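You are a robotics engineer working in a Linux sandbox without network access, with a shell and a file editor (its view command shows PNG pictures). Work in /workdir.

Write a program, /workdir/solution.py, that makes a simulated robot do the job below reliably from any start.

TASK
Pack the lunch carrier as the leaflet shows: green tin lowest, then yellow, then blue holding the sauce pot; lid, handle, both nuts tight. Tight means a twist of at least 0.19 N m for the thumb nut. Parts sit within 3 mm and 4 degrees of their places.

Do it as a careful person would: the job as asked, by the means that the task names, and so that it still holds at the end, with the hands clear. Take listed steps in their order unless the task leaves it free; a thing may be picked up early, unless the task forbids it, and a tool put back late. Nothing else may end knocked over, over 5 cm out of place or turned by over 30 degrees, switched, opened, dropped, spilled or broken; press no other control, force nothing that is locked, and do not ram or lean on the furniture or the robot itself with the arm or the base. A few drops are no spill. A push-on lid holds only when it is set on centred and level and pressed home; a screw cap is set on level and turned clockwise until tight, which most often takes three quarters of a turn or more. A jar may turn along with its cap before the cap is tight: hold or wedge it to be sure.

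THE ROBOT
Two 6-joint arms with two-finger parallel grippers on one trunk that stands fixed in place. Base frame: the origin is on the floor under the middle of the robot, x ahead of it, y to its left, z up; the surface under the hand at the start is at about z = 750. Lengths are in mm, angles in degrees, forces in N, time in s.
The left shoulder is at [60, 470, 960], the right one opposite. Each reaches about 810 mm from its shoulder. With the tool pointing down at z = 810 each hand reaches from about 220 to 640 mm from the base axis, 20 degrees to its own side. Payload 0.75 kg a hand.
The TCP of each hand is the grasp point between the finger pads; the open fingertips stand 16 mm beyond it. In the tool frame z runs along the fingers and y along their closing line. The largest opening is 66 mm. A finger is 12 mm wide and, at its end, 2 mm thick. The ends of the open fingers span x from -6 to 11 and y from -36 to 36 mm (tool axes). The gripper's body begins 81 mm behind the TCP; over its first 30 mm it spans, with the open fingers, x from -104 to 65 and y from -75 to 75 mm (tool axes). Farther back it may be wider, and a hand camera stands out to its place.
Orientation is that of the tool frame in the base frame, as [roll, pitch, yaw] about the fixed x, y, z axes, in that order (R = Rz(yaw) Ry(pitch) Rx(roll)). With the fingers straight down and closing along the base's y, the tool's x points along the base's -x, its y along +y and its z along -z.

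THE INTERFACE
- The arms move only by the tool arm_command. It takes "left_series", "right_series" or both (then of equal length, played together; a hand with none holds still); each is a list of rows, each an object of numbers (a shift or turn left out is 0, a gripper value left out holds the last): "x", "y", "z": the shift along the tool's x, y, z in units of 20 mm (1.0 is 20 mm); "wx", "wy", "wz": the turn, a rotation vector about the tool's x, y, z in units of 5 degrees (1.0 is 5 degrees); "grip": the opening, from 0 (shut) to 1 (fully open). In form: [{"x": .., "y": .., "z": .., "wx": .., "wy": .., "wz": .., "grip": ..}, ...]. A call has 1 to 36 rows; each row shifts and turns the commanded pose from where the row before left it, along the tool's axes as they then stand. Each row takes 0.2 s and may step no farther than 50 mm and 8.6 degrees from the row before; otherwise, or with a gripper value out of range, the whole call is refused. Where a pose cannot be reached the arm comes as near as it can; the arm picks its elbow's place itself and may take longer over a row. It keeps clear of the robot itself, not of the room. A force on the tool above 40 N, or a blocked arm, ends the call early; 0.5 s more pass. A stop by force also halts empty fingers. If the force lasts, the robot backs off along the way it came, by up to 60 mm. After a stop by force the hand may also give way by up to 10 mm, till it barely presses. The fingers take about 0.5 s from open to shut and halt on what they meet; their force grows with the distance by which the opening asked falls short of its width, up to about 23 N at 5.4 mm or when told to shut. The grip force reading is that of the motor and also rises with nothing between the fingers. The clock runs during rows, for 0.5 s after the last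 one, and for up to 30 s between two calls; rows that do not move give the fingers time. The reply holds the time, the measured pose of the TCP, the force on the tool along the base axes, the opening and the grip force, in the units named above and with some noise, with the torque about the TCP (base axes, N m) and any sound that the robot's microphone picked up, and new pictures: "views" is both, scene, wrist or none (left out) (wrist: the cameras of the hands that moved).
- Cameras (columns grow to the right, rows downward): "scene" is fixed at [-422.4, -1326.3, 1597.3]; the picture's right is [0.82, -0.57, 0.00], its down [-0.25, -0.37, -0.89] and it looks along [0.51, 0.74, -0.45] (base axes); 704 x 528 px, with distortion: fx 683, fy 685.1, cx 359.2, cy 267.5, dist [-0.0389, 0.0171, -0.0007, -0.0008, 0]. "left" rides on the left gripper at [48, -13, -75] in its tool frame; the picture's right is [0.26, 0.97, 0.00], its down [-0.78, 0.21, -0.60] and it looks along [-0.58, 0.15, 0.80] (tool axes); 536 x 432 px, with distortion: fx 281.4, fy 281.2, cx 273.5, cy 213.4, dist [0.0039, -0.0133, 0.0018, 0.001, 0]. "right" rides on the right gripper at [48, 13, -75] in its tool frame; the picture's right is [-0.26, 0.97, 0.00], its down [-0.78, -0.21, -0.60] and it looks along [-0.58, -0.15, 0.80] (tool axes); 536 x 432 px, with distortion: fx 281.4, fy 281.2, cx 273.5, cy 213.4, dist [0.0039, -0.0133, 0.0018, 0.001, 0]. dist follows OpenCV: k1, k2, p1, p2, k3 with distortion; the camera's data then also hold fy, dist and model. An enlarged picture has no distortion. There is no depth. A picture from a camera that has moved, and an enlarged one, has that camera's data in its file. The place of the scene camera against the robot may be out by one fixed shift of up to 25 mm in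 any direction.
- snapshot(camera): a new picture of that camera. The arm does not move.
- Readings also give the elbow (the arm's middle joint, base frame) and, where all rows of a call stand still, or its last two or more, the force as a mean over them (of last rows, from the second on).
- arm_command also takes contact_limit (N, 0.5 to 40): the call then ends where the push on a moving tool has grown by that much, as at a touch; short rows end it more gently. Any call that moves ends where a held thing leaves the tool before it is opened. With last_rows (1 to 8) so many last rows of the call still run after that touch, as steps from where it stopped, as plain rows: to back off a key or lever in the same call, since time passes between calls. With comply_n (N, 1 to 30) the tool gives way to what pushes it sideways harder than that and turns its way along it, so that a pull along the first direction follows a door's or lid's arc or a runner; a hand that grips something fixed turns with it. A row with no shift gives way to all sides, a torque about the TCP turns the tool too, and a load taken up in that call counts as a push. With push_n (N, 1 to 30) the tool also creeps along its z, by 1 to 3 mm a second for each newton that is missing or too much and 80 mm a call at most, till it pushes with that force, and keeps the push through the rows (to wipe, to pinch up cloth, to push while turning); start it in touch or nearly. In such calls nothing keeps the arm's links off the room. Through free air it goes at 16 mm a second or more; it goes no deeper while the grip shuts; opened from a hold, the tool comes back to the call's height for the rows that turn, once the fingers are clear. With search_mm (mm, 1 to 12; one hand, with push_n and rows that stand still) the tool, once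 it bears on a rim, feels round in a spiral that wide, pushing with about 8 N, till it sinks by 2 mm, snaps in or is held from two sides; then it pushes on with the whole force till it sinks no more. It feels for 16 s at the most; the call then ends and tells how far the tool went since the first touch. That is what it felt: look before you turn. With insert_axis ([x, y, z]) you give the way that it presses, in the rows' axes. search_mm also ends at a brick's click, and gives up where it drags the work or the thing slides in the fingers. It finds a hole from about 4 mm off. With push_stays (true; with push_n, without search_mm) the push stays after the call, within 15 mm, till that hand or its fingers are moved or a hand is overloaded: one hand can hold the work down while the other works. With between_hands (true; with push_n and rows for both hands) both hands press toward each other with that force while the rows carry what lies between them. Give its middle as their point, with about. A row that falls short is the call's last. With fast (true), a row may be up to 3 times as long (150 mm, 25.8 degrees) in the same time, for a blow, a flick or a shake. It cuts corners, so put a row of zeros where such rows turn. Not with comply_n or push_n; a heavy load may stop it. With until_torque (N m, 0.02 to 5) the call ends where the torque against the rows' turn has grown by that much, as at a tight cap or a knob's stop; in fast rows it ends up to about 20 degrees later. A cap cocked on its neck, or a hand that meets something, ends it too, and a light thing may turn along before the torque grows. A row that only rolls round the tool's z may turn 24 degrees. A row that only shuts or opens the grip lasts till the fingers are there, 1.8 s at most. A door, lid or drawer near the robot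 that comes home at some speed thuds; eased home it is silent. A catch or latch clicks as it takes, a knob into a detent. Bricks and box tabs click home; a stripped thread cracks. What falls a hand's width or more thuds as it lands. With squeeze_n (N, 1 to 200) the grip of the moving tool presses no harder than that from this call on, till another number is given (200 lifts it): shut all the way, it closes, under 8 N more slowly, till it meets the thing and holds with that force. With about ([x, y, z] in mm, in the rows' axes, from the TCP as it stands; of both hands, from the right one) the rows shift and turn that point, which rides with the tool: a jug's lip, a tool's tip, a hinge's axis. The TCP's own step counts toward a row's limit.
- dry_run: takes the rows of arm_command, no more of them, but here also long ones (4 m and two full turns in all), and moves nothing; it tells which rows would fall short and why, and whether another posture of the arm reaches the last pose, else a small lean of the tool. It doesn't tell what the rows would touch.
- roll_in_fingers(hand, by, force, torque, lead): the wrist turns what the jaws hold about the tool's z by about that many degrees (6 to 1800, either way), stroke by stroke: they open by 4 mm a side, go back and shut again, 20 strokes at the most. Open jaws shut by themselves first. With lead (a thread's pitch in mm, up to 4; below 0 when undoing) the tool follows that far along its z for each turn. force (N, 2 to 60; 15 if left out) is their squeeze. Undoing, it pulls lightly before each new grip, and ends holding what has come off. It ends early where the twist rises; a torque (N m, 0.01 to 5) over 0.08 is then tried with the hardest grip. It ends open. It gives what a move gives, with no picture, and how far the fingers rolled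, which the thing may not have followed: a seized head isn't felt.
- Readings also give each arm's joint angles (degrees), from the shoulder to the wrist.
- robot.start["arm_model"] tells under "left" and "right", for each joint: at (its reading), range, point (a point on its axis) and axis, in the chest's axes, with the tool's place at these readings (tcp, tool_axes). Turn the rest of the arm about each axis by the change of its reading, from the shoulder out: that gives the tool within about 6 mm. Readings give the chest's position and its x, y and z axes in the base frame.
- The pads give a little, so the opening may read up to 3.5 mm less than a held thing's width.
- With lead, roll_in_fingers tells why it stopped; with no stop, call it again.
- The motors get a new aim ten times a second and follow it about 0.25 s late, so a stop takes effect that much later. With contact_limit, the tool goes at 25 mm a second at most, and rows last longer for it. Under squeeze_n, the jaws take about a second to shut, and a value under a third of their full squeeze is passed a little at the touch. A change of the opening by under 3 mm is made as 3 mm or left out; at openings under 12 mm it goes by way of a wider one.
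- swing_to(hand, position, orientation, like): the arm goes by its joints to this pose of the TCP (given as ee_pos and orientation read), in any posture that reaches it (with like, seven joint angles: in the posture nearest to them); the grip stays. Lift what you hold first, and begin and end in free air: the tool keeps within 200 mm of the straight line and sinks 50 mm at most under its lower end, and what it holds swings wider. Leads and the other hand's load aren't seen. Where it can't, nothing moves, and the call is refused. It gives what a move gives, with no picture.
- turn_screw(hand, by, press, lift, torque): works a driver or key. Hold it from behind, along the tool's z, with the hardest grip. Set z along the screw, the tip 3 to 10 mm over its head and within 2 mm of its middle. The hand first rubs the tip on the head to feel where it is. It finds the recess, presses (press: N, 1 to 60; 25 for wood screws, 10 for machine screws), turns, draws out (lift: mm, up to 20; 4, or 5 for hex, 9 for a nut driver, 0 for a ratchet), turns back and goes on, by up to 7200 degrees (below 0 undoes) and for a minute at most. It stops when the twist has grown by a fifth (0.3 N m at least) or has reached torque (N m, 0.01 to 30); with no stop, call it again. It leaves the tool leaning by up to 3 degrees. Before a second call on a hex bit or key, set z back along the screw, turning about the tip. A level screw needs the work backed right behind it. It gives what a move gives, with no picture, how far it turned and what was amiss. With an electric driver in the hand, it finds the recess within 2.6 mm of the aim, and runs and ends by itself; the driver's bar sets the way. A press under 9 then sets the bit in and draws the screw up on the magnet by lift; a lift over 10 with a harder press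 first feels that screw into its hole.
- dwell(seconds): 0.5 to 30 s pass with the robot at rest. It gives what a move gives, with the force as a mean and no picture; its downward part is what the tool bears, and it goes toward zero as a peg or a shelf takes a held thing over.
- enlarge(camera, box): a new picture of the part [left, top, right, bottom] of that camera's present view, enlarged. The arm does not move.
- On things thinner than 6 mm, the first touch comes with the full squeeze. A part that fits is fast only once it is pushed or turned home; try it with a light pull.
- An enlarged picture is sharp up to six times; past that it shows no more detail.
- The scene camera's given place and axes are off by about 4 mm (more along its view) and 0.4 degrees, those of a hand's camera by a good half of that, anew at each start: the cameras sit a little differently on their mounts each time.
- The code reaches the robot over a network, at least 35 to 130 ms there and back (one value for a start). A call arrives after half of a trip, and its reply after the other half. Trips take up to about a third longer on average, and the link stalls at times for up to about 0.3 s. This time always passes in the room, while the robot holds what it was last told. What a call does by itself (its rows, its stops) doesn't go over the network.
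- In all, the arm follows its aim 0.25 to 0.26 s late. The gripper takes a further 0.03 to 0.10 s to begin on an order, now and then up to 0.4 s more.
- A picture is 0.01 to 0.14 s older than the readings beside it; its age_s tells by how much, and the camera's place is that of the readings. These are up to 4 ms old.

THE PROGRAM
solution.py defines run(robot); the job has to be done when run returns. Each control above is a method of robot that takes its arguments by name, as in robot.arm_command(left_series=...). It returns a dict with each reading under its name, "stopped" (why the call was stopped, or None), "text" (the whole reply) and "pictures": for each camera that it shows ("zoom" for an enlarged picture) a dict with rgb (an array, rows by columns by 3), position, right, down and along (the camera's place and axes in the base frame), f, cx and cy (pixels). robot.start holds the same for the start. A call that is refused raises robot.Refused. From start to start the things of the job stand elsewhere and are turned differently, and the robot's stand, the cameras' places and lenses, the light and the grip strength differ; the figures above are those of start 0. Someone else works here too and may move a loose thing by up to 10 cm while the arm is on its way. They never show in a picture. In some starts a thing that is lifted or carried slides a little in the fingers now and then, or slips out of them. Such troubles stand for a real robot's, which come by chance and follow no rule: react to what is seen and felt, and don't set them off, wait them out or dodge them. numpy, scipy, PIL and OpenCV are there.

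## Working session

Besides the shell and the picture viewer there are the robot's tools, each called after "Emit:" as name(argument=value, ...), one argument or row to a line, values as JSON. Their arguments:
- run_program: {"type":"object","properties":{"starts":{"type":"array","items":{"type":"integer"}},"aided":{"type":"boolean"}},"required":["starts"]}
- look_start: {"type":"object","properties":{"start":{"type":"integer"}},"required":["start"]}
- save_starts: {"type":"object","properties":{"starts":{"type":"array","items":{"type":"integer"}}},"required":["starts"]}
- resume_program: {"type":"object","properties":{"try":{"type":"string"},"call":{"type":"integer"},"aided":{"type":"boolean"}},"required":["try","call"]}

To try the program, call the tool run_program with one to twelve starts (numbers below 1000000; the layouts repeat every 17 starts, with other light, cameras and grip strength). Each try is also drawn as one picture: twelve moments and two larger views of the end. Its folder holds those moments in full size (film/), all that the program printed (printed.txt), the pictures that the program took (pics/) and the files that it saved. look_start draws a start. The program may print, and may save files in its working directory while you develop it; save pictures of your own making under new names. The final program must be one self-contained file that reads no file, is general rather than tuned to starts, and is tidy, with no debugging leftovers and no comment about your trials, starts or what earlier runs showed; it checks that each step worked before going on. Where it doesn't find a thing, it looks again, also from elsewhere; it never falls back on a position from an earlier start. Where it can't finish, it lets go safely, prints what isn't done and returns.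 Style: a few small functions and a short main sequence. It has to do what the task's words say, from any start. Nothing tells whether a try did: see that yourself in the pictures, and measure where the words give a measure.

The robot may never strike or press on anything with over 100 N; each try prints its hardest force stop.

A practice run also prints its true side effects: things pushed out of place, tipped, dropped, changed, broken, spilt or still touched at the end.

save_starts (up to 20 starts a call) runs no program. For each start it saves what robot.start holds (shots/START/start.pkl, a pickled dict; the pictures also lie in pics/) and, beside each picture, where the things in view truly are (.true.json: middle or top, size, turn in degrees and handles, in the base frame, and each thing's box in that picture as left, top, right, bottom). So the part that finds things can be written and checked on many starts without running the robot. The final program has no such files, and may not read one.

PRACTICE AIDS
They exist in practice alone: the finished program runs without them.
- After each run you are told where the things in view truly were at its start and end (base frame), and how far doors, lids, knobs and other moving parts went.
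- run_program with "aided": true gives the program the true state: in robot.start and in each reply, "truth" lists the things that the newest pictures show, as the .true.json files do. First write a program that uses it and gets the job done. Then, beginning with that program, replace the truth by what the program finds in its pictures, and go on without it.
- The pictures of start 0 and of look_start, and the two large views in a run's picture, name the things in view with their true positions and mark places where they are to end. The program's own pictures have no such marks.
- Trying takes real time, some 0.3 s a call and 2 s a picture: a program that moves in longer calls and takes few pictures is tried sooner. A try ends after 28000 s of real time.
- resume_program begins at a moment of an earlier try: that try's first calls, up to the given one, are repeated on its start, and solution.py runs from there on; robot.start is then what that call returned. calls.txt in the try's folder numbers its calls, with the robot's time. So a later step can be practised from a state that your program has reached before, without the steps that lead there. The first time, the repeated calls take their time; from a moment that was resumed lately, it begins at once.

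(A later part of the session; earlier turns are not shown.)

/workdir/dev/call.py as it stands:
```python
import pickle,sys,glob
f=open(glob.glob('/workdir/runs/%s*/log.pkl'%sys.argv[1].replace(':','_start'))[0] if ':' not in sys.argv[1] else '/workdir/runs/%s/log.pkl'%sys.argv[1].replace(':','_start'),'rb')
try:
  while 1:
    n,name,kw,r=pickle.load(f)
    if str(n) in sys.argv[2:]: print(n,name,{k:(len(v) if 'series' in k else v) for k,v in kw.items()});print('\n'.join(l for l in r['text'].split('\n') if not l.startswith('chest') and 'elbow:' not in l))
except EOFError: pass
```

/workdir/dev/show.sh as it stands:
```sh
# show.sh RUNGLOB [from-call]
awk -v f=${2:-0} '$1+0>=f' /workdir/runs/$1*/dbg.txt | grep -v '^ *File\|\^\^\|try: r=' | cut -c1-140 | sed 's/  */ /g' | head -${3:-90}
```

Emit:
run_program(
  starts=[68,69,70,72,74,76,78,79,80,82,83,84],
  aided=true,
)

```text
start 68: the program ran to its end; ended at 1838 s after 797 calls; force stops 0; side effects: none; picture: runs/038_start68/film.png
truly, at the start (base frame, mm): carrier frame middle [516.0, -39.0, 839.0], turned -90.0 degrees; green food tin middle [522.0, 146.0, 779.0], turned -90.0 degrees; yellow food tin middle [436.0, -224.0, 779.0], turned -90.0 degrees; blue food tin middle [496.0, 359.0, 779.0], turned 138.0 degrees; red sauce pot middle [416.0, 167.0, 769.0], turned 19.0 degrees; carrier lid middle [525.0, -369.0, 768.0], turned -90.0 degrees; carrier handle middle [406.0, -33.0, 781.0], turned -90.0 degrees; thumb nut middle [438.0, -371.0, 765.0], turned -126.0 degrees; thumb nut middle [598.0, -217.0, 760.0], turned -46.0 degrees; long bamboo board middle [481.0, -39.0, 754.0], turned -90.0 degrees; rice crumb middle [650.0, -248.0, 753.0], turned 50.0 degrees; rice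 crumb middle [662.0, -226.0, 753.0], turned -90.0 degrees; lunch leaflet middle [705.0, -30.0, 874.0], turned -88.0 degrees; rice crumb middle [690.0, -202.0, 753.0], turned -20.0 degrees; rice crumb middle [722.0, -214.0, 753.0], turned -170.0 degrees
truly, at the end (base frame, mm): carrier frame middle [417.0, -10.0, 839.0], turned -90.0 degrees; green food tin middle [417.0, -11.0, 787.0], turned -91.0 degrees; yellow food tin middle [417.0, -9.0, 824.0], turned -91.0 degrees; blue food tin middle [417.0, -10.0, 862.0], turned 89.0 degrees; red sauce pot middle [418.0, -11.0, 865.0], turned -8.0 degrees; carrier lid middle [417.0, -10.0, 889.0], turned -90.0 degrees; carrier handle middle [416.0, -10.0, 922.0], turned -90.0 degrees; thumb nut middle [416.0, -78.0, 914.0], turned 79.0 degrees; thumb nut middle [417.0, 58.0, 914.0], turned -82.0 degrees
lost the green tin
lost the nut

start 69: the program ran to its end; ended at 1455 s after 648 calls; force stops 0; side effects: none; picture: runs/038_start69/film.png
truly, at the start (base frame, mm): carrier frame middle [524.0, -36.0, 839.0], turned -91.0 degrees; green food tin middle [532.0, 148.0, 779.0], turned -91.0 degrees; yellow food tin middle [441.0, -220.0, 779.0], turned -91.0 degrees; blue food tin middle [478.0, 376.0, 779.0], turned -18.0 degrees; red sauce pot middle [440.0, 192.0, 769.0], turned 41.0 degrees; carrier lid middle [482.0, -414.0, 768.0], turned 27.0 degrees; carrier handle middle [414.0, -30.0, 781.0], turned -91.0 degrees; thumb nut middle [526.0, -188.0, 765.0], turned -109.0 degrees; thumb nut middle [374.0, -116.0, 762.0], turned -153.0 degrees; long bamboo board middle [489.0, -36.0, 754.0], turned -91.0 degrees
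truly, at the end (base frame, mm): carrier frame middle [416.0, -8.0, 839.0], turned -85.0 degrees; green food tin middle [417.0, -8.0, 786.0], turned -85.0 degrees; yellow food tin middle [417.0, -7.0, 824.0], turned -85.0 degrees; blue food tin middle [416.0, -8.0, 862.0], turned -85.0 degrees; red sauce pot middle [417.0, -9.0, 865.0], turned 19.0 degrees; carrier lid middle [417.0, -7.0, 889.0], turned 96.0 degrees; carrier handle middle [417.0, -7.0, 922.0], turned -85.0 degrees; thumb nut middle [526.0, -188.0, 765.0], turned -109.0 degrees; thumb nut middle [414.0, 143.0, 765.0], turned -163.0 degrees
lost the yellow tin
the right arm stopped: stopped in row 5 (right hand): the held thing left the tool; the commanded pose is now the measured one
lost the frame
lost the frame
lost the frame
lost the frame
lost the frame
lost the frame
lost the frame
lost the handle
Not done: put on the handle; put on the first nut; run it down; put on the second nut; run it down; tighten the second nut; tighten the first nut

start 70: the program ran to its end; ended at 1821 s after 782 calls; force stops 0; side effects: none; picture: runs/038_start70/film.png
truly, at the start (base frame, mm): carrier frame middle [524.0, 1.0, 839.0], turned -89.0 degrees; green food tin middle [525.0, 186.0, 779.0], turned -89.0 degrees; yellow food tin middle [440.0, -205.0, 779.0], turned 7.0 degrees; blue food tin middle [412.0, 387.0, 779.0], turned 69.0 degrees; red sauce pot middle [378.0, 225.0, 769.0], turned 74.0 degrees; carrier lid middle [558.0, -360.0, 768.0], turned -14.0 degrees; carrier handle middle [414.0, 4.0, 781.0], turned -89.0 degrees; thumb nut middle [562.0, -133.0, 765.0], turned -89.0 degrees; thumb nut middle [594.0, -212.0, 765.0], turned 96.0 degrees; long bamboo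 board middle [489.0, 0.0, 754.0], turned -89.0 degrees; rice crumb middle [650.0, -198.0, 753.0], turned 50.0 degrees; rice crumb middle [657.0, -132.0, 753.0], turned 120.0 degrees; rice crumb middle [662.0, -176.0, 753.0], turned -90.0 degrees; rice crumb middle [690.0, -152.0, 753.0], turned -20.0 degrees; lunch leaflet middle [713.0, 15.0, 874.0], turned -90.0 degrees; rice crumb middle [722.0, -164.0, 753.0], turned -170.0 degrees
truly, at the end (base frame, mm): carrier frame middle [440.0, 4.0, 839.0], turned -92.0 degrees; green food tin middle [441.0, 4.0, 787.0], turned -92.0 degrees; yellow food tin middle [440.0, 5.0, 825.0], turned -93.0 degrees; blue food tin middle [440.0, 4.0, 862.0], turned 87.0 degrees; red sauce pot middle [440.0, 3.0, 865.0], turned 38.0 degrees; carrier lid middle [440.0, 5.0, 889.0], turned 87.0 degrees; carrier handle middle [439.0, 4.0, 922.0], turned -92.0 degrees; thumb nut middle [442.0, 72.0, 914.0], turned -168.0 degrees; thumb nut middle [437.0, -64.0, 914.0], turned -1.0 degrees
the nut has moved

start 72: the program ran to its end; ended at 2048 s after 889 calls; force stops 0; side effects: none; picture: runs/038_start72/film.png
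truly, at the start (base frame, mm): carrier frame middle [573.0, -91.0, 839.0], turned -90.0 degrees; green food tin middle [577.0, 94.0, 779.0], turned -90.0 degrees; yellow food tin middle [492.0, -253.0, 779.0], turned -178.0 degrees; blue food tin middle [501.0, 286.0, 779.0], turned -59.0 degrees; red sauce pot middle [462.0, 78.0, 769.0], turned -90.0 degrees; carrier lid middle [654.0, -418.0, 767.0], turned -89.0 degrees; carrier handle middle [440.0, -36.0, 781.0], turned -95.0 degrees; thumb nut middle [464.0, -356.0, 765.0], turned 83.0 degrees; thumb nut middle [641.0, -287.0, 765.0], turned 4.0 degrees; long bamboo board middle [538.0, -92.0, 754.0], turned -90.0 degrees; rice crumb middle [712.0, -276.0, 753.0], turned -90.0 degrees
truly, at the end (base frame, mm): carrier frame middle [471.0, -150.0, 839.0], turned -77.0 degrees; green food tin middle [472.0, -151.0, 787.0], turned -77.0 degrees; yellow food tin middle [471.0, -151.0, 824.0], turned 104.0 degrees; blue food tin middle [471.0, -150.0, 862.0], turned -76.0 degrees; red sauce pot middle [472.0, -150.0, 865.0], turned -109.0 degrees; carrier lid middle [470.0, -150.0, 889.0], turned -77.0 degrees; carrier handle middle [471.0, -150.0, 922.0], turned -76.0 degrees; thumb nut middle [487.0, -216.0, 914.0], turned 145.0 degrees; thumb nut middle [456.0, -84.0, 914.0], turned 12.0 degrees
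out of the right arm's reach
the nut has moved

start 74: the program ran to its end; ended at 1606 s after 696 calls; force stops 0; side effects: lc tin yellow on the floor; picture: runs/038_start74/film.png
truly, at the start (base frame, mm): carrier frame middle [579.0, -110.0, 839.0], turned -90.0 degrees; green food tin middle [523.0, 96.0, 779.0], turned -88.0 degrees; yellow food tin middle [500.0, -295.0, 779.0], turned -90.0 degrees; blue food tin middle [566.0, 287.0, 779.0], turned 73.0 degrees; red sauce pot middle [428.0, 57.0, 767.0], turned -173.0 degrees; carrier lid middle [505.0, -485.0, 768.0], turned 166.0 degrees; carrier handle middle [447.0, -106.0, 781.0], turned -94.0 degrees; thumb nut middle [635.0, -220.0, 765.0], turned -71.0 degrees; thumb nut middle [583.0, -282.0, 765.0], turned -97.0 degrees; long bamboo board middle [544.0, -110.0, 754.0], turned -90.0 degrees; lunch leaflet middle [763.0, -85.0, 874.0], turned -90.0 degrees
truly, at the end (base frame, mm): carrier frame middle [476.0, -178.0, 839.0], turned -70.0 degrees; green food tin middle [476.0, -176.0, 786.0], turned -70.0 degrees; blue food tin middle [566.0, 287.0, 779.0], turned 73.0 degrees; red sauce pot middle [428.0, 57.0, 767.0], turned -173.0 degrees; carrier lid middle [505.0, -485.0, 768.0], turned 166.0 degrees; carrier handle middle [600.0, -352.0, 781.0], turned -120.0 degrees; thumb nut middle [635.0, -220.0, 765.0], turned -71.0 degrees; thumb nut middle [583.0, -282.0, 765.0], turned -97.0 degrees
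the right arm stopped: stopped in row 4 (right hand): the held thing left the tool; the commanded pose is now the measured one
the right arm stopped: stopped in row 6 (right hand): the held thing left the tool; the commanded pose is now the measured one
cannot find: yellow tin
cannot find: yellow tin
cannot find: yellow tin
cannot find: yellow tin
cannot find: yellow tin
cannot find: yellow tin
Not done: put on the yellow tin; put on the blue tin; put on the sauce pot; put on the lid; put on the handle; put on the first nut; run it down; put on the second nut; run it down; tighten the second nut; tighten the first nut

start 76: the program ran to its end; ended at 1744 s after 751 calls; force stops 0; side effects: none; picture: runs/038_start76/film.png
truly, at the start (base frame, mm): carrier frame middle [530.0, 0.0, 839.0], turned -90.0 degrees; green food tin middle [535.0, 185.0, 779.0], turned -90.0 degrees; yellow food tin middle [437.0, -173.0, 779.0], turned -155.0 degrees; blue food tin middle [531.0, 354.0, 779.0], turned 158.0 degrees; red sauce pot middle [400.0, 222.0, 769.0], turned 35.0 degrees; carrier lid middle [503.0, -376.0, 768.0], turned -8.0 degrees; carrier handle middle [420.0, 5.0, 781.0], turned -90.0 degrees; thumb nut middle [565.0, -135.0, 765.0], turned -90.0 degrees; thumb nut middle [592.0, -217.0, 765.0], turned 162.0 degrees; long bamboo board middle [495.0, 0.0, 754.0], turned -90.0 degrees; rice crumb middle [650.0, -198.0, 753.0], turned 50.0 degrees; lunch leaflet middle [713.0, 15.0, 874.0], turned -90.0 degrees; rice crumb middle [662.0, -176.0, 753.0], turned -90.0 degrees; rice crumb middle [657.0, -132.0, 753.0], turned 120.0 degrees; rice crumb middle [690.0, -152.0, 753.0], turned -20.0 degrees; rice crumb middle [722.0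, -164.0, 753.0], turned -170.0 degrees
truly, at the end (base frame, mm): carrier frame middle [402.0, -85.0, 839.0], turned -69.0 degrees; green food tin middle [403.0, -86.0, 786.0], turned -69.0 degrees; yellow food tin middle [403.0, -85.0, 824.0], turned -69.0 degrees; blue food tin middle [403.0, -84.0, 862.0], turned 111.0 degrees; red sauce pot middle [403.0, -85.0, 865.0], turned 16.0 degrees; carrier lid middle [403.0, -85.0, 889.0], turned -69.0 degrees; carrier handle middle [402.0, -85.0, 922.0], turned -69.0 degrees; thumb nut middle [555.0, -181.0, 765.0], turned 120.0 degrees; thumb nut middle [426.0, -149.0, 915.0], turned 69.0 degrees
lost the frame
lost the nut
lost the frame
cannot find the carrier
lost the frame
lost the handle
lost the frame
Not done: put on the second nut; run it down; tighten the second nut; tighten the first nut

start 78: the program ran to its end; ended at 1654 s after 725 calls; force stops 0; side effects: none; picture: runs/038_start78/film.png
truly, at the start (base frame, mm): carrier frame middle [471.0, 80.0, 839.0], turned -91.0 degrees; green food tin middle [479.0, 265.0, 779.0], turned -91.0 degrees; yellow food tin middle [389.0, -104.0, 779.0], turned -91.0 degrees; blue food tin middle [468.0, 447.0, 779.0], turned -149.0 degrees; red sauce pot middle [367.0, 220.0, 769.0], turned 24.0 degrees; carrier lid middle [453.0, -299.0, 768.0], turned -3.0 degrees; carrier handle middle [361.0, 87.0, 781.0], turned -91.0 degrees; thumb nut middle [492.0, -206.0, 765.0], turned -17.0 degrees; thumb nut middle [323.0, 131.0, 762.0], turned -115.0 degrees; long bamboo board middle [436.0, 81.0, 754.0], turned -91.0 degrees; lunch leaflet middle [659.0, 69.0, 874.0], turned -89.0 degrees; dish rag middle [719.0, 364.0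, 753.0], its own corners [[620.0, 470.0, 754.0], [702.0, 222.0, 754.0], [812.0, 259.0, 755.0], [734.0, 504.0, 753.0]], 99% lying open
truly, at the end (base frame, mm): carrier frame middle [393.0, 3.0, 839.0], turned -98.0 degrees; green food tin middle [393.0, 3.0, 787.0], turned -98.0 degrees; yellow food tin middle [393.0, 4.0, 824.0], turned -98.0 degrees; blue food tin middle [393.0, 2.0, 862.0], turned 82.0 degrees; red sauce pot middle [393.0, 2.0, 865.0], turned -17.0 degrees; carrier lid middle [393.0, 3.0, 889.0], turned 82.0 degrees; carrier handle middle [392.0, 3.0, 922.0], turned -98.0 degrees; thumb nut middle [383.0, -64.0, 914.0], turned -176.0 degrees; thumb nut middle [402.0, 71.0, 914.0], turned -25.0 degrees; pitcher lid middle [853.0, -430.0, 985.0], turned -170.0 degrees
lost the frame

start 79: the program ran to its end; ended at 1608 s after 723 calls; force stops 12, the hardest at 64 N; side effects: crumb was pushed out of place; crumb was pushed out of place; crumb was pushed out of place; picture: runs/038_start79/film.png
truly, at the start (base frame, mm): carrier frame middle [480.0, 50.0, 839.0], turned -90.0 degrees; green food tin middle [526.0, 274.0, 779.0], turned 178.0 degrees; yellow food tin middle [400.0, -135.0, 779.0], turned -90.0 degrees; blue food tin middle [423.0, 434.0, 779.0], turned -180.0 degrees; red sauce pot middle [340.0, 196.0, 769.0], turned 57.0 degrees; carrier lid middle [507.0, -334.0, 768.0], turned 85.0 degrees; carrier handle middle [368.0, 67.0, 781.0], turned -102.0 degrees; thumb nut middle [559.0, -196.0, 761.0], turned -22.0 degrees; thumb nut middle [368.0, -262.0, 765.0], turned -117.0 degrees; long bamboo board middle [445.0, 50.0, 754.0], turned -90.0 degrees; rice crumb middle [607.0, -82.0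, 753.0], turned 120.0 degrees; rice crumb middle [640.0, -102.0, 753.0], turned -20.0 degrees; lunch leaflet middle [663.0, 65.0, 874.0], turned -90.0 degrees
truly, at the end (base frame, mm): carrier frame middle [615.0, 163.0, 835.0], turned -25.0 degrees; green food tin middle [612.0, 163.0, 783.0], turned -25.0 degrees; yellow food tin middle [614.0, 163.0, 821.0], turned -26.0 degrees; blue food tin middle [617.0, 164.0, 859.0], turned 155.0 degrees; red sauce pot middle [618.0, 164.0, 862.0], turned 166.0 degrees; carrier lid middle [620.0, 164.0, 885.0], turned 155.0 degrees; carrier handle middle [622.0, 164.0, 918.0], turned -26.0 degrees; thumb nut middle [559.0, 193.0, 919.0], turned 91.0 degrees; thumb nut middle [681.0, 135.0, 908.0], turned 62.0 degrees; long bamboo board middle [446.0, 50.0, 754.0], turned -90.0 degrees; dish rag middle [719.0, 364.0, 753.0], its own corners [[620.0, 470.0, 754.0], [702.0, 222.0, 754.0], [812.0, 259.0, 755.0], [734.0, 504.0, 753.0]], 99% lying open; flower mug middle [834.0, 214.0, 798.0], turned 73.0 degrees; lunch leaflet middle [714.0, -79.0, 874.0], turned -86.0 degrees; plastic tumbler middle [867.0, 126.0, 805.0], turned -90.0 degrees; empty sachet middle [836.0, 360.0, 756.0], its own corners [[798.0, 370.0, 750.0], [836.0, 321.0, 751.0], [873.0, 351.0, 750.0], [836.0, 399.0, 750.0]], 100% lying open; rice crumb middle [599.0, -153.0, 753.0], turned 40.0 degrees
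lost the nut
the left arm stopped: stopped in row 25 (left hand): the force on the tool passed its limit at 55 N (the readings are from after the stop); the commanded pose is now the measured one
the left arm stopped: stopped in row 6 (left hand): the force on the tool passed its limit at 50 N (the readings are from after the stop); the commanded pose is now the measured one
the left arm stopped: stopped in row 5 (left hand): the force on the tool passed its limit at 47 N (the readings are from after the stop); the commanded pose is now the measured one
the left arm stopped: stopped in row 9 (left hand): the force on the tool passed its limit at 42 N (the readings are from after the stop); the commanded pose is now the measured one
the left arm stopped: stopped in row 8 (left hand): the force on the tool passed its limit at 49 N (the readings are from after the stop); the commanded pose is now the measured one
the left arm stopped: stopped in row 7 (left hand): the force on the tool passed its limit at 43 N (the readings are from after the stop); the commanded pose is now the measured one
Not done: put on the second nut; run it down; tighten the second nut; tighten the first nut
the left arm stopped: stopped in row 8 (left hand): the arm was blocked (hand on something outside); the commanded pose is now the measured one
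the left arm stopped: stopped in row 6 (left hand): the force on the tool passed its limit at 64 N (the readings are from after the stop); the commanded pose is now the measured one
the left arm stopped: stopped in row 5 (left hand): the force on the tool passed its limit at 47 N (the readings are from after the stop); the commanded pose is now the measured one
the left arm stopped: stopped in row 4 (left hand): the force on the tool passed its limit at 40 N (the readings are from after the stop); the commanded pose is now the measured one
the left arm stopped: stopped in row 5 (left hand): the force on the tool passed its limit at 61 N (the readings are from after the stop); the commanded pose is now the measured one
the left arm stopped: stopped in row 5 (left hand): the force on the tool passed its limit at 47 N (the readings are from after the stop); the commanded pose is now the measured one
the left arm stopped: stopped in row 8 (left hand): the held thing left the tool; the commanded pose is now the measured one

start 80: the program ran to its end; ended at 1322 s after 538 calls; force stops 0; side effects: none; picture: runs/038_start80/film.png
truly, at the start (base frame, mm): carrier frame middle [530.0, 100.0, 839.0], turned -90.0 degrees; green food tin middle [523.0, 278.0, 779.0], turned 5.0 degrees; yellow food tin middle [450.0, -85.0, 779.0], turned -90.0 degrees; blue food tin middle [461.0, 514.0, 779.0], turned -8.0 degrees; red sauce pot middle [437.0, 404.0, 769.0], turned 118.0 degrees; carrier lid middle [593.0, -222.0, 768.0], turned 72.0 degrees; carrier handle middle [388.0, 90.0, 781.0], turned -90.0 degrees; thumb nut middle [565.0, -35.0, 765.0], turned -90.0 degrees; thumb nut middle [439.0, 137.0, 765.0], turned -34.0 degrees; long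 bamboo board middle [495.0, 100.0, 754.0], turned -90.0 degrees; lunch leaflet middle [713.0, 115.0, 874.0], turned -90.0 degrees
truly, at the end (base frame, mm): carrier frame middle [426.0, 126.0, 839.0], turned -96.0 degrees; green food tin middle [427.0, 126.0, 786.0], turned -96.0 degrees; yellow food tin middle [427.0, 125.0, 824.0], turned -96.0 degrees; blue food tin middle [427.0, 125.0, 862.0], turned -96.0 degrees; red sauce pot middle [437.0, 404.0, 769.0], turned 118.0 degrees; carrier lid middle [593.0, -222.0, 768.0], turned 72.0 degrees; carrier handle middle [406.0, 275.0, 781.0], turned -90.0 degrees; thumb nut middle [461.0, 340.0, 765.0], turned -58.0 degrees; thumb nut middle [502.0, 372.0, 765.0], turned -3.0 degrees
lost the nut
lost the frame
lost the frame
lost the frame
lost the frame
lost the frame
lost the frame
lost the frame
Not done: put on the blue tin; put on the sauce pot; put on the lid; put on the handle; put on the first nut; run it down; put on the second nut; run it down; tighten the second nut; tighten the first nut

start 82: the program ran to its end; ended at 2128 s after 956 calls; force stops 0; side effects: none; picture: runs/038_start82/film.png
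truly, at the start (base frame, mm): carrier frame middle [524.0, 17.0, 839.0], turned -91.0 degrees; green food tin middle [531.0, 202.0, 779.0], turned -91.0 degrees; yellow food tin middle [442.0, -167.0, 779.0], turned -91.0 degrees; blue food tin middle [439.0, 393.0, 779.0], turned -78.0 degrees; red sauce pot middle [396.0, 162.0, 769.0], turned -17.0 degrees; carrier lid middle [561.0, -366.0, 768.0], turned 150.0 degrees; carrier handle middle [414.0, 23.0, 781.0], turned -91.0 degrees; thumb nut middle [604.0, -135.0, 760.0], turned 156.0 degrees; thumb nut middle [425.0, -297.0, 765.0], turned -42.0 degrees; long bamboo board middle [489.0, 18.0, 754.0], turned -91.0 degrees; lunch leaflet middle [713.0, 65.0, 874.0], turned -90.0 degrees
truly, at the end (base frame, mm): carrier frame middle [426.0, 8.0, 839.0], turned -105.0 degrees; green food tin middle [425.0, 9.0, 787.0], turned -105.0 degrees; yellow food tin middle [426.0, 9.0, 824.0], turned -105.0 degrees; blue food tin middle [426.0, 9.0, 862.0], turned -105.0 degrees; red sauce pot middle [425.0, 8.0, 865.0], turned -1.0 degrees; carrier lid middle [426.0, 9.0, 889.0], turned 75.0 degrees; carrier handle middle [425.0, 9.0, 922.0], turned -105.0 degrees; thumb nut middle [443.0, 74.0, 914.0], turned -95.0 degrees; thumb nut middle [408.0, -57.0, 914.0], turned -105.0 degrees
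the left arm stopped: stopped in row 5 (left hand): the held thing left the tool; the commanded pose is now the measured one
the right arm stopped: stopped in row 6 (right hand): the held thing left the tool; the commanded pose is now the measured one
the right arm stopped: stopped in row 6 (right hand): the held thing left the tool; the commanded pose is now the measured one
the right arm stopped: stopped in row 12 (right hand): the held thing left the tool; the commanded pose is now the measured one
lost the lid
cannot find the carrier
lost the frame
lost the nut
the nut has moved

start 83: the program ran to its end; ended at 1999 s after 860 calls; force stops 0; side effects: none; picture: runs/038_start83/film.png
truly, at the start (base frame, mm): carrier frame middle [480.0, -100.0, 839.0], turned -90.0 degrees; green food tin middle [485.0, 85.0, 779.0], turned -90.0 degrees; yellow food tin middle [400.0, -285.0, 779.0], turned -90.0 degrees; blue food tin middle [410.0, 311.0, 779.0], turned 155.0 degrees; red sauce pot middle [343.0, 46.0, 769.0], turned 8.0 degrees; carrier lid middle [452.0, -474.0, 768.0], turned 147.0 degrees; carrier handle middle [370.0, -95.0, 781.0], turned -90.0 degrees; thumb nut middle [327.0, -53.0, 760.0], turned 16.0 degrees; thumb nut middle [514.0, -208.0, 765.0], turned -64.0 degrees; long bamboo board middle [445.0, -100.0, 754.0], turned -90.0 degrees; rice crumb middle [600.0, -298.0, 753.0], turned 50.0 degrees; rice crumb middle [672.0, -264.0, 753.0], turned -170.0 degrees; lunch leaflet middle [663.0, -85.0, 874.0], turned -90.0 degrees; dirty spoon middle [780.0, -361.0, 766.0], turned 0.0 degrees; swirl plate middle [760.0, -392.0, 761.0], turned -90.0 degrees
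truly, at the end (base frame, mm): carrier frame middle [431.0, -4.0, 839.0], turned -97.0 degrees; green food tin middle [432.0, -4.0, 786.0], turned -97.0 degrees; yellow food tin middle [433.0, -3.0, 824.0], turned -97.0 degrees; blue food tin middle [432.0, -3.0, 862.0], turned 83.0 degrees; red sauce pot middle [434.0, -4.0, 865.0], turned 30.0 degrees; carrier lid middle [432.0, -4.0, 889.0], turned -97.0 degrees; carrier handle middle [432.0, -3.0, 922.0], turned -97.0 degrees; thumb nut middle [440.0, 64.0, 915.0], turned 29.0 degrees; thumb nut middle [423.0, -71.0, 915.0], turned -142.0 degrees; rice crumb middle [612.0, -276.0, 753.0], turned -90.0 degrees
the right arm stopped: stopped in row 5 (right hand): the held thing left the tool; the commanded pose is now the measured one
lost the lid
the right arm stopped: stopped in row 5 (right hand): the held thing left the tool; the commanded pose is now the measured one
the left arm stopped: out of reach
lost the nut
lost the nut
cannot find the carrier
lost the nut
cannot find the carrier
lost the nut
Not done: tighten the second nut; tighten the first nut

start 84: the program ran to its end; ended at 1561 s after 685 calls; force stops 0; side effects: none; picture: runs/038_start84/film.png
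truly, at the start (base frame, mm): carrier frame middle [523.0, -95.0, 839.0], turned -91.0 degrees; green food tin middle [571.0, 140.0, 779.0], turned 178.0 degrees; yellow food tin middle [440.0, -279.0, 779.0], turned -91.0 degrees; blue food tin middle [500.0, 321.0, 779.0], turned 9.0 degrees; red sauce pot middle [400.0, 142.0, 769.0], turned 92.0 degrees; carrier lid middle [546.0, -487.0, 768.0], turned 174.0 degrees; carrier handle middle [455.0, 53.0, 781.0], turned -174.0 degrees; thumb nut middle [584.0, 45.0, 765.0], turned -5.0 degrees; thumb nut middle [428.0, -406.0, 765.0], turned 150.0 degrees; long bamboo board middle [488.0, -94.0, 754.0], turned -91.0 degrees; lunch leaflet middle [713.0, -85.0, 874.0], turned -90.0 degrees
truly, at the end (base frame, mm): carrier frame middle [438.0, 1.0, 839.0], turned -97.0 degrees; green food tin middle [439.0, 0.0, 787.0], turned -97.0 degrees; yellow food tin middle [439.0, 1.0, 824.0], turned -98.0 degrees; blue food tin middle [438.0, 2.0, 862.0], turned -97.0 degrees; red sauce pot middle [438.0, 1.0, 865.0], turned 52.0 degrees; carrier lid middle [438.0, 2.0, 889.0], turned -96.0 degrees; carrier handle middle [438.0, 1.0, 922.0], turned -97.0 degrees; thumb nut middle [447.0, 69.0, 914.0], turned 100.0 degrees; thumb nut middle [430.0, -66.0, 914.0], turned -76.0 degrees; rice crumb middle [662.0, -276.0, 753.0], turned -90.0 degrees
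```

```bash
cd /workdir; cat dev/tr.sh; sh dev/tr.sh 038:80 16 "lost the frame" | cut -c1-150 | head -44
```

```text
# tr.sh RUN:START [before] [pattern]: context of troubles
f=/workdir/runs/$(echo $1 | sed 's/:/_start/')/dbg.txt
grep -v 'checkpoint\|out of sight' $f | grep -B${2:-3} "!!.*${3:-}" | sed 's/  */ /g; s/yaw 0.0//; s/ z \[.*//; s/the commanded.*//' | cut -c1-120 | head -${4:-40}
 369 829 off_seat blue tin [ 1.4 46.7 1. ]
 371 830 saw blue tin r 0.83/233 n 5 [428.7 118.7 884.7] err [ 0.1 2.4 -1. ] yaw 0.4 tilt 1.2/1
 371 830 off_seat blue tin [ 1.5 44.2 1.2]
 375 841 let go 2.0
 378 846 saw blue tin r 0.78/162 n 1 [430.5 116.2 840.6] err [ 0.6 2.2 -0.1] yaw 0.5 tilt 0.1/0
 379 846 no fit FRAME [430. 118. 758.] 0.49/190
 382 861 saw blue tin r 0.79/224 n 2 [430.1 115.4 841.1] err [0.2 1.4 0.4] yaw -0.1 tilt 0.2/0
 383 861 no fit FRAME [421. 118. 758.] 0.49/241
 385 870 saw blue tin r 0.80/209 n 3 [429.3 116.1 841.2] err [-0.7 2.1 0.5] yaw -0.3 tilt 0.1/0
 386 870 no fit FRAME [441. 114. 758.] 0.32/149
 389 886 saw blue tin r 0.81/211 n 4 [428.8 115.9 841.1] err [-1.1 1.9 0.4] yaw -0.1 tilt 0.1/0
 390 886 no fit FRAME [450. 117. 758.] 0.39/140
 393 902 saw blue tin r 0.76/237 n 5 [428.5 115.6 841.2] err [-1.4 1.6 0.5] yaw -0.3 tilt 0.2/0
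 394 902 no fit FRAME [458. 117. 754.] 0.24/167
 396 911 saw blue tin r 0.80/204 n 6 [428. 115.7 841. ] err [-1.9 1.7 0.3] yaw -0.3 tilt 0.2/0
 397 911 no fit FRAME [466. 120. 753.] 0.19/147
 397 911 !! measure lost the frame
 404 933 saw blue tin l 0.75/275 n 1 [428.6 115.1 840.9] err [-1.4 1.1 0.2] yaw -0.6 tilt 0.1/0
 405 933 no fit FRAME [466. 120. 753.] 0.33/198
 407 941 saw blue tin l 0.79/276 n 2 [428. 115.2 841. ] err [-1.9 1.2 0.3] yaw -0.3 tilt 0.1/0
 408 941 no fit FRAME [467. 116. 754.] 0.19/197
 410 950 saw blue tin l 0.72/263 n 3 [426.9 115.2 841.5] err [-3.1 1.2 0.8] yaw -0.2 tilt 0.1/0
 411 950 no fit FRAME [470. 123. 743.] 0.10/196
 413 959 saw blue tin l 0.80/290 n 4 [427. 114.8 841.5] err [-3. 0.8 0.8] yaw -0.2 tilt 0.1/0
 414 959 no fit FRAME [471. 136. 737.] 0.33/125
 417 970 saw blue tin l 0.71/261 n 5 [427.8 113.7 840.9] err [-2.2 -0.3 0.2] yaw -0.3 tilt 0.1/0
 418 970 no fit FRAME [461. 167. 733.] 0.11/192
 420 977 saw blue tin l 0.81/275 n 6 [426.9 113.8 841.3] err [-3. -0.2 0.6] yaw -0.2 tilt 0.1/0
 421 977 no fit FRAME [459. 170. 725.] 0.15/189
 421 977 !! measure lost the frame
 425 988 saw blue tin l 0.75/261 n 1 [426.9 113.6 840.9] err [-3.1 -0.4 0.2] yaw -0.0 tilt 0.1/0
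 426 988 no fit FRAME [458. 169. 724.] 0.19/159
 428 995 saw blue tin l 0.78/283 n 2 [426.8 113.9 841.1] err [-3.2 -0. 0.4] yaw -0.1 tilt 0.2/0
 429 995 no fit FRAME [460. 165. 722.] 0.31/90
 431 1002 saw blue tin l 0.74/276 n 3 [426.9 114.3 841.1] err [-3.1 0.3 0.4] yaw -0.1 tilt 0.1/0
 432 1002 no fit FRAME [458. 158. 719.] 0.27/195
 434 1011 saw blue tin l 0.81/248 n 4 [426.3 114.8 841.4] err [-3.7 0.8 0.7] yaw -0.1 tilt 0.1/0
 435 1011 no fit FRAME [456. 149. 721.] 0.11/99
 438 1028 saw blue tin l 0.78/290 n 5 [425.7 114.4 841.3] err [-4.2 0.4 0.6] yaw -0.1 tilt 0.1/0
 439 1028 no fit FRAME [466. 153. 713.] 0.15/101
```

```bash
cd /workdir && for s in 69 76 80; do echo $s; grep -E "no fit FRAME|saw frame" runs/038_start$s/dbg.txt | awk '$1>330{printf "%s:%s ",$1,($3=="no"?"NO"$NF:$6"n"$8)}' | cut -c1-1100; echo; done
```

```text
69
339:0.75/246n1 342:0.75/148n2 366:0.60/171n1 370:0.75/135n2 423:0.56/142n1 426:0.64/140n2 448:0.61/156n1 451:0.51/131n2 468:0.55/170n1 472:0.60/180n2 492:NO0.49/164 495:NO0.45/72 498:NO0.28/58 502:NO0.19/156 505:NO0.33/73 508:NO0.17/69 515:NO0.18/95 518:NO0.09/85 521:NO0.11/71 524:NO0.14/42 528:NO0.15/124 531:NO0.07/136 536:NO0.06/51 539:NO0.16/102 542:NO0.11/94 546:NO0.12/68 550:NO0.18/107 553:NO0.17/76 558:NO0.14/159 561:NO0.18/83 565:NO0.18/142 568:NO0.09/70 571:NO0.16/64 575:NO0.13/129 580:NO0.11/106 583:NO0.25/52 586:NO0.10/155 589:NO0.16/77 592:NO0.16/51 595:NO0.17/53 600:NO0.11/87 603:NO0.18/56 606:NO0.15/166 609:NO0.16/82 612:NO0.26/47 615:NO0.20/100 620:NO0.12/130 623:NO0.01/112 626:NO0.30/94 629:NO0.18/146 633:NO0.09/89 637:NO0.15/101 644:NO0.13/138 647:NO0.10/166 

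76
388:0.63/135n1 391:0.57/141n2 415:0.65/170n1 418:0.62/147n2 436:0.61/163n1 439:0.61/145n2 458:0.60/126n1 461:0.58/163n2 482:0.73/181n1 485:0.57/138n2 552:NO0.45/146 554:NO0.44/155 560:0.69/71n1 564:NO0.47/121 568:0.66/105n2 572:0.71/116n3 584:0.62/110n4 618:0.60/143n1 622:0.62/133n2 649:NO0.08/132 653:NO0.22/139 656:NO0.33/123 660:NO0.07/139 664:NO0.25/132 667:NO0.13/166 691:NO0.08/106 693:NO0.08/85 705:NO0.49/67 708:NO0.14/134 711:NO0.13/105 714:NO0.12/181 717:NO0.10/81 720:NO0.10/144 725:NO0.14/179 729:NO0.14/184 733:NO0.12/188 737:NO0.08/180 741:NO0.04/104 744:NO0.16/124 748:NO0.12/41 750:NO0.08/140 

80
336:0.67/226n1 340:0.74/232n2 354:0.62/167n1 358:0.59/192n2 379:NO0.49/190 383:NO0.49/241 386:NO0.32/149 390:NO0.39/140 394:NO0.24/167 397:NO0.19/147 405:NO0.33/198 408:NO0.19/197 411:NO0.10/196 414:NO0.33/125 418:NO0.11/192 421:NO0.15/189 426:NO0.19/159 429:NO0.31/90 432:NO0.27/195 435:NO0.11/99 439:NO0.15/101 442:NO0.13/147 447:NO0.18/119 450:NO0.23/145 453:NO0.12/162 456:NO0.11/70 459:NO0.13/160 462:NO0.06/103 467:NO0.21/189 470:NO0.11/143 473:NO0.27/44 477:NO0.24/146 481:NO0.16/202 484:NO0.15/107 489:NO0.12/208 492:NO0.25/202 495:NO0.08/178 498:NO0.14/185 501:NO0.24/187 505:NO0.14/147 510:NO0.11/209 513:NO0.14/188 516:NO0.10/174 519:NO0.10/188 522:NO0.16/201 525:NO0.11/223 531:NO0.11/248 536:NO0.12/219 
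```

```bash
cd /workdir && sh dev/tr.sh 038:79 22 "force on the tool passed its limit at 55" 30; echo; sh dev/show.sh 038_start79 640 40 | cut -c1-150
```

```text
 666 1454 trimmed in 2 [ 0.3 0.1 0.3 0.1 -1.7] w 24.8
 667 1454 saw nut r 0.51/125 n 1 [408.7 76.3 930.7] err [ -1.4 -23.4 6.7]  tilt 2.0/1
 667 1454 off_seat nut [17.8 23.7 2. ]
 667 1454 off_seat nut [17.8 23.7 2. ]
 670 1466 roll l q6 155 [414.6 104.1 921.2] w 24.8 F [1.5, 0.3, 8.6] Mz 0.0
 671 1466 no fit NUT [425. 84. 917.] 0.46/71
 671 1466 off_seat nut [20.5 10.5 1.7]
 674 1478 roll l q6 -154 [409.6 101.3 958.9] w 24.5 F [4.3, -3.6, -9.3] Mz -0.15
 676 1479 no fit NUT [399. 84. 954.] 0.31/84
 678 1485 no fit NUT [404. 90. 954.] 0.29/79
 679 1485 no fit FRAME [381. 31. 758.] 0.08/109
 681 1491 no fit NUT [404. 90. 954.] 0.27/49
 682 1491 no fit FRAME [381. 31. 758.] 0.31/77
 685 1504 no fit NUT [404. 91. 954.] 0.18/66
 686 1504 no fit FRAME [381. 31. 758.] 0.17/114
 688 1511 no fit NUT [405. 91. 954.] 0.36/106
 689 1511 no fit FRAME [381. 31. 758.] 0.19/52
 691 1519 no fit NUT [405. 92. 954.] 0.39/102
 692 1519 no fit FRAME [381. 31. 758.] 0.22/94
 694 1526 no fit NUT [405. 92. 954.] 0.33/118
 695 1526 no fit FRAME [381. 31. 758.] 0.09/136
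 695 1526 !! measure lost the nut
 698 1540 !! send the left arm stopped: stopped in row 25 (left hand): the force on the tool passed its limit at 55 N (t

 643 1408 trimmed in 4 [ 0.3 0.4 -1.2] w 35.0
 646 1412 held 24.8
 647 1415 == checkpoint start_nut nut cpu 191 unknowns 1098
 649 1416 saw nut l 0.90/61 n 1 [399.1 92.9 945.3] err [-1.9 -6. -0.7] yaw 0.0 tilt 0.7/1 z [945.0, 960.0]
 652 1425 saw nut r 0.61/77 n 2 [398.3 92.9 943.3] err [-2.7 -6. 0.3] yaw 0.0 tilt 0.6/0 z [943.0, 958.0]
 653 1425 saw frame r 0.60/139 n 1 flat [381.1 31.2 758. ] err [-1.9 -6.8 -0. ] yaw -0.6 tilt 0.0/0 z [758.0, 920.0]
 656 1439 !! fit out of sight
 656 1439 !! fit out of sight
 656 1439 !! fit out of sight
 656 1439 no fit NUT [398. 93. 941.] None
 657 1439 saw frame r 0.67/106 n 2 flat [381.3 31.5 758. ] err [-1.7 -6.5 -0. ] yaw -0.5 tilt 0.0/0 z [758.0, 920.0]
 659 1445 saw nut r 0.57/121 n 3 [397.4 92.5 940.3] err [-2.6 -5.4 -0.7] yaw 0.0 tilt 0.8/0 z [940.0, 955.0]
 660 1445 saw frame r 0.53/101 n 3 flat [380.9 31.4 758. ] err [-2.1 -6.6 -0. ] yaw -0.7 tilt 0.0/0 z [758.0, 920.0]
 663 1451 trimmed in 2 [ 0.1 0.2 0.1 0.2 -0.4] w 24.8
 664 1451 saw nut r 0.61/91 n 4 [407.6 94.1 925.7] err [-2.5 -5.9 -0.3] yaw 0.0 tilt 0.8/1 z [925.0, 940.0]
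 664 1451 off_seat nut [ 0.5 18.7 0.8]
 666 1454 trimmed in 2 [ 0.3 0.1 0.3 0.1 -1.7] w 24.8
 667 1454 saw nut r 0.51/125 n 1 [408.7 76.3 930.7] err [ -1.4 -23.4 6.7] yaw 0.0 tilt 2.0/1 z [924.0, 939.0]
 667 1454 off_seat nut [17.8 23.7 2. ]
 667 1454 off_seat nut [17.8 23.7 2. ]
 670 1466 roll l q6 155 [414.6 104.1 921.2] w 24.8 F [1.5, 0.3, 8.6] Mz 0.0
 671 1466 no fit NUT [425. 84. 917.] 0.46/71
 671 1466 off_seat nut [20.5 10.5 1.7]
 674 1478 roll l q6 -154 [409.6 101.3 958.9] w 24.5 F [4.3, -3.6, -9.3] Mz -0.15
 676 1479 no fit NUT [399. 84. 954.] 0.31/84
 678 1485 no fit NUT [404. 90. 954.] 0.29/79
 679 1485 no fit FRAME [381. 31. 758.] 0.08/109
 681 1491 no fit NUT [404. 90. 954.] 0.27/49
 682 1491 no fit FRAME [381. 31. 758.] 0.31/77
 685 1504 !! fit out of sight
 685 1504 no fit NUT [404. 91. 954.] 0.18/66
 686 1504 no fit FRAME [381. 31. 758.] 0.17/114
 688 1511 no fit NUT [405. 91. 954.] 0.36/106
 689 1511 no fit FRAME [381. 31. 758.] 0.19/52
 691 1519 no fit NUT [405. 92. 954.] 0.39/102
 692 1519 no fit FRAME [381. 31. 758.] 0.22/94
 694 1526 no fit NUT [405. 92. 954.] 0.33/118
 695 1526 no fit FRAME [381. 31. 758.] 0.09/136
 695 1526 !! measure lost the nut
 695 1526 == checkpoint RECOVER lost the nut cpu 208 unknowns 1200
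```

```bash
cd /workdir && sh dev/tr.sh 038:83 7 "out of reach" 10; echo; sh dev/tr.sh 038:83 7 "lost the nut" 34; echo;  sh dev/tr.sh 038:83 5 "cannot find" 7;
```

```text
 703 1558 no fit LID [423. -2. 879.] 0.46/136
 704 1558 saw frame r 0.53/119 n 1 flat [424.9 0.2 758. ] err [-5.1 5.2 0. ] yaw 1.3 tilt 0.0/0
 706 1566 saw lid r 0.83/94 n 1 [427. -3.8 878.4] err [-4. 2.2 -0.6] yaw 0.4 tilt 0.2/0
 707 1566 saw frame r 0.56/113 n 2 flat [426.6 -1.5 758.1] err [-3.4 3.5 0.1] yaw 0.9 tilt 0.0/0
 709 1574 saw lid r 0.79/119 n 2 [427.5 -3.6 877.4] err [-3.5 2.4 -1.6] yaw 0.4 tilt 0.2/0
 710 1574 saw frame r 0.65/113 n 3 flat [426.9 -1.8 758.1] err [-3.1 3.2 0.1] yaw 0.7 tilt 0.0/0
 715 1592 trimmed in 0 [ 0.9 -0.3 0.5] w 42.0
 717 1598 !! send the left arm stopped: out of reach

 717 1598 !! send the left arm stopped: out of reach
 725 1620 saw lid r 0.74/118 n 1 [428.5 -4.7 878.8] err [-2.5 1.3 -0.2] yaw 0.3 tilt 0.2/0
 726 1620 saw frame r 0.65/121 n 1 flat [428. -1.6 758. ] err [-2. 3.4 0. ] yaw -0.1 tilt 0.0/0
 728 1630 saw lid r 0.69/108 n 2 [428.1 -3.7 878.4] err [-2.9 2.3 -0.6] yaw 0.3 tilt 0.2/0
 729 1630 saw frame r 0.58/139 n 2 flat [427.8 -1.8 758. ] err [-2.2 3.2 -0. ]  tilt 0.0/0
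 734 1647 trimmed in 0 [-0.1 -1. -0.1] w 41.8
 737 1655 no fit NUT [446. 63. 908.] 0.42/102
 739 1659 !! tighten lost the nut
--
 767 1734 saw frame l 0.77/115 n 5 flat [427.6 -2.4 758.1] err [-3.4 2.6 0.1] yaw -1.1 tilt 0.0/0
 770 1747 saw lid r 0.73/105 n 1 [428.7 -3.8 878.5] err [-2.3 1.2 -0.5] yaw 0.5 tilt 0.2/0
 771 1747 saw frame r 0.60/110 n 1 flat [427.9 -1.4 758. ] err [-3.1 3.6 -0. ] yaw -0.3 tilt 0.0/0
 773 1756 saw lid r 0.64/97 n 2 [428.3 -2.5 877.8] err [-2.7 2.5 -1.2] yaw 0.6 tilt 0.3/0
 774 1756 saw frame r 0.52/151 n 2 flat [427.7 -1.6 758. ] err [-3.3 3.4 0. ] yaw 0.2 tilt 0.0/0
 778 1771 trimmed in 0 [ 0.6 -0.9 0.5] w 41.8
 782 1779 no fit NUT [445. 64. 908.] 0.36/102
 784 1784 !! tighten lost the nut
--
 802 1835 saw frame r 0.59/126 n 3 flat [428.1 -1.8 758.1] err [-2.9 3.2 0.1]  tilt 0.0/0
 804 1841 saw lid r 0.62/94 n 1 [428.7 -2. 878. ] err [-3.2 1.9 -1. ] yaw -0.2 tilt 0.3/0
 805 1841 saw frame r 0.76/103 n 1 flat [428.1 -1. 758. ] err [-2.9 4. -0. ] yaw -0.2 tilt 0.0/0
 807 1852 saw lid r 0.65/99 n 2 [428.6 -1.8 877.9] err [-3.4 2.1 -1.1] yaw -0.2 tilt 0.3/0
 808 1852 saw frame r 0.68/110 n 2 flat [428.3 -1.3 758. ] err [-2.7 3.7 -0. ] yaw -0.3 tilt 0.0/0
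 813 1870 trimmed in 0 [ 0.6 0.2 -0. ] w 41.6
 817 1880 no fit NUT [446. 64. 908.] 0.42/102
 819 1885 !! tighten lost the nut
--
 837 1937 saw frame r 0.55/137 n 3 flat [428.6 -1.4 758. ] err [-2.4 2.7 -0. ] yaw -0.1 tilt 0.0/0
 839 1941 saw lid r 0.67/98 n 1 [427.9 -1.6 878.4] err [-4. 2.5 -0.6] yaw -0.2 tilt 0.4/0
 840 1941 saw frame r 0.57/137 n 1 flat [428.8 -1.6 758. ] err [-2.2 2.5 -0. ] yaw 0.3 tilt 0.0/0
 842 1949 saw lid r 0.75/98 n 2 [429. -1.4 878.1] err [-2.9 2.6 -0.9] yaw -0.1 tilt 0.2/0
 843 1949 saw frame r 0.64/115 n 2 flat [428.7 -1.4 758. ] err [-2.3 2.6 0. ] yaw 0.1 tilt 0.0/0
 847 1958 trimmed in 0 [-0.4 -0.7 0.1] w 41.8
 851 1967 no fit NUT [446. 64. 908.] 0.39/102

 784 1784 !! tighten lost the nut
 790 1800 no fit HANDLE [429. -1. 898.] 0.60/201
 794 1813 no fit HANDLE [429. -1. 898.] 0.56/199
 797 1822 no fit HANDLE [429. -1. 898.] 0.64/196
 800 1830 no fit HANDLE [429. -1. 898.] 0.55/200
 800 1830 !! recover cannot find the carrier
--
```

```bash
cd /workdir && python dev/call.py 038:83 717 | cut -c1-700 | tail -8; grep -E "(saw nut|NUT)" runs/038_start83/dbg.txt | awk '$1>655 && $1<770' | sed 's/  */ /g' | cut -c1-120; grep -n "lost the nut\|has moved" -B3 runs/038_start{68,70,72,76,80,82}/dbg.txt | grep -E "saw nut|NUT" | sed 's/runs.038_start//; s/dbg.txt-[0-9]*-//; s/  */ /g' | cut -c1-130
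```

```text
right_ee_pos: [420.8, -72.5, 838.6]
right_orientation: [179.1, 44.7, -98.4]
right_contact_force: [-2.8, -2.6, 3.0]
right_torque: [0.14, 0.21, 0.13]
right_grip_width: 21.9
right_gripper_force: 23.2
right_joint angles: [36.9, 31.8, 0.0, 100.8, 69.3, 32.7, -101.2]
left joints allow a turn about the tool's z of: [320.0, -20.0]
 660 1443 saw nut l 0.75/102 n 1 [430.2 65.9 911.4] err [-2.8 3. 0.4] yaw 0.0 tilt 0.9/0 z [911.0, 926.0]
 667 1464 saw nut l 0.76/102 n 1 [430.4 66. 910.5] err [-2.6 3. -0.5] yaw 0.0 tilt 0.3/0 z [910.0, 925.0]
 675 1488 saw nut l 0.77/102 n 1 [431.4 65.9 909.7] err [-2.6 2.9 -0.3] yaw 0.0 tilt 0.7/0 z [909.0, 924.0]
 688 1516 saw nut l 0.76/102 n 1 [431.8 65.6 908.8] err [-3.2 2.7 -0.2] yaw 0.0 tilt 0.9/0 z [909.0, 923.0]
 698 1541 saw nut l 0.74/85 n 1 [436.3 65.3 907.9] err [-2.7 3.4 -0.1] yaw 0.0 tilt 0.8/0 z [908.0, 922.0]
 737 1655 no fit NUT [446. 63. 908.] 0.42/102
68/ 508 1082 no fit NUT [421. -76. 950.] 0.43/30
70/ 665 1542 saw nut l 0.72/102 n 1 [442.9 69.4 908.1] err [ 1.9 -1.6 0.1] yaw 0.0 tilt 0.6/0 z [908.0, 923.0]
72/ 789 1792 saw nut r 0.72/99 n 1 [457.8 -79. 907.8] err [ 4.7 3.9 -0.2] yaw 0.0 tilt 1.0/0 z [908.0, 922.0]
76/ 575 1297 no fit NUT [ 564. -140. 758.] 0.43/102
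80/ 160 376 no fit NUT [447. 68. 758.] 0.40/84
82/ 872 1929 no fit NUT [399. -66. 907.] 0.21/102
82/ 905 2019 saw nut r 0.57/80 n 1 [412.4 -62.3 907. ] err [ 4.4 -3.3 0. ] yaw 0.0 tilt 0.2/0 z [907.0, 921.0]
```

```bash
cd /workdir && python dev/call.py 038:83 717 | grep -v "^right_\|^left_[gct]" | cut -c1-420 | tail -7; sh dev/tr.sh 038:72 8 "out of the right" 12; echo; sh dev/tr.sh 038:68 14 "lost the nut" 16;echo; sh dev/tr.sh 038:80 6 "lost the nut" 8
```

```text
717 arm_command {'left_series': 29}
time_s: 1598.5
left_ee_pos: [454.9, 65.7, 984.8]
left_orientation: [-176.7, 0.8, -73.0]
left_joint angles: [46.8, 55.3, 0.0, 14.7, -3.5, 109.2, 152.6]
left hand out of reach, approached as far as the arm can: row 27 (row 27: the arm is stretched; short by 9.0 mm and 2.0 degrees)
left joints allow a turn about the tool's z of: [320.0, -20.0]
 710 1558 trimmed in 13 [-0.2 -0.6 -0.2 -0.6 -3.3] w 24.4
 711 1558 no fit NUT [460. -86. 923.] 0.35/57
 711 1558 off_seat nut [ 0.5 15.7 0.2]
 711 1558 off_seat nut [ 0.5 15.7 0.2]
 714 1569 roll r q6 155 [455.2 -85.6 922. ] w 24.6 F [-11.2, -10.3, -4.9] Mz 0.06
 715 1569 saw nut r 0.73/55 n 5 [456.9 -85.5 911.5] err [ 2.3 3.4 -0.6]  tilt 3.2/0
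 715 1569 off_seat nut [3.6 4.6 3.3]
 715 1569 let go 24.6
 716 1572 !! start_nut out of the right arm's reach

 484 1011 held 25.0
 488 1024 saw nut r 0.97/64 n 1 [421.7 -76. 945.7] err [ 8.7 -2. -1.3]  tilt 0.2/0
 490 1030 no fit NUT [421. -76. 946.] 0.49/80
 491 1030 saw frame l 0.67/110 n 1 flat [417.9 -8.5 758. ] err [ 9.9 -1.5 -0. ] yaw -0.5 tilt 0.0/0
 494 1042 no fit NUT [421. -76. 947.] 0.38/91
 495 1042 saw frame l 0.71/170 n 2 flat [417.5 -8.2 758. ] err [ 9.5 -1.2 -0. ] yaw -0.5 tilt 0.0/0
 497 1046 no fit NUT [421. -76. 948.] None
 498 1046 saw frame l 0.84/110 n 3 flat [417.5 -8. 758. ] err [ 9.5 -1. -0. ] yaw -0.4 tilt 0.0/0
 501 1059 no fit NUT [421. -76. 949.] 0.45/137
 502 1059 saw frame l 0.59/131 n 4 flat [417.5 -8.3 758. ] err [ 9.5 -1.3 0. ] yaw -0.5 tilt 0.0/0
 504 1065 no fit NUT [421. -76. 949.] 0.49/33
 505 1065 saw frame l 0.66/143 n 5 flat [417.5 -8.3 758. ] err [ 9.5 -1.3 0. ] yaw -0.4 tilt 0.0/0
 508 1082 no fit NUT [421. -76. 950.] 0.43/30
 509 1082 saw frame l 0.61/177 n 6 flat [417.4 -8.1 758. ] err [ 9.4 -1. 0. ] yaw -0.4 tilt 0.0/0
 509 1082 !! measure lost the nut

 143 341 PICK nut right lean 30 [-6. -3. 16.] -> [446. 69. 758. 0. 0. 1.]
 147 352 saw nut r 0.62/84 n 4 flat [565.5 -32.5 758. ] err [0.5 2.5 0. ]  tilt 0.0/0
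 151 358 trimmed in 2 [-0.3 0.2 -1.4] w 35.0
 154 363 held 24.8
 157 372 let go 24.8
 160 376 no fit NUT [447. 68. 758.] 0.40/84
 160 376 !! set_down lost the nut
```

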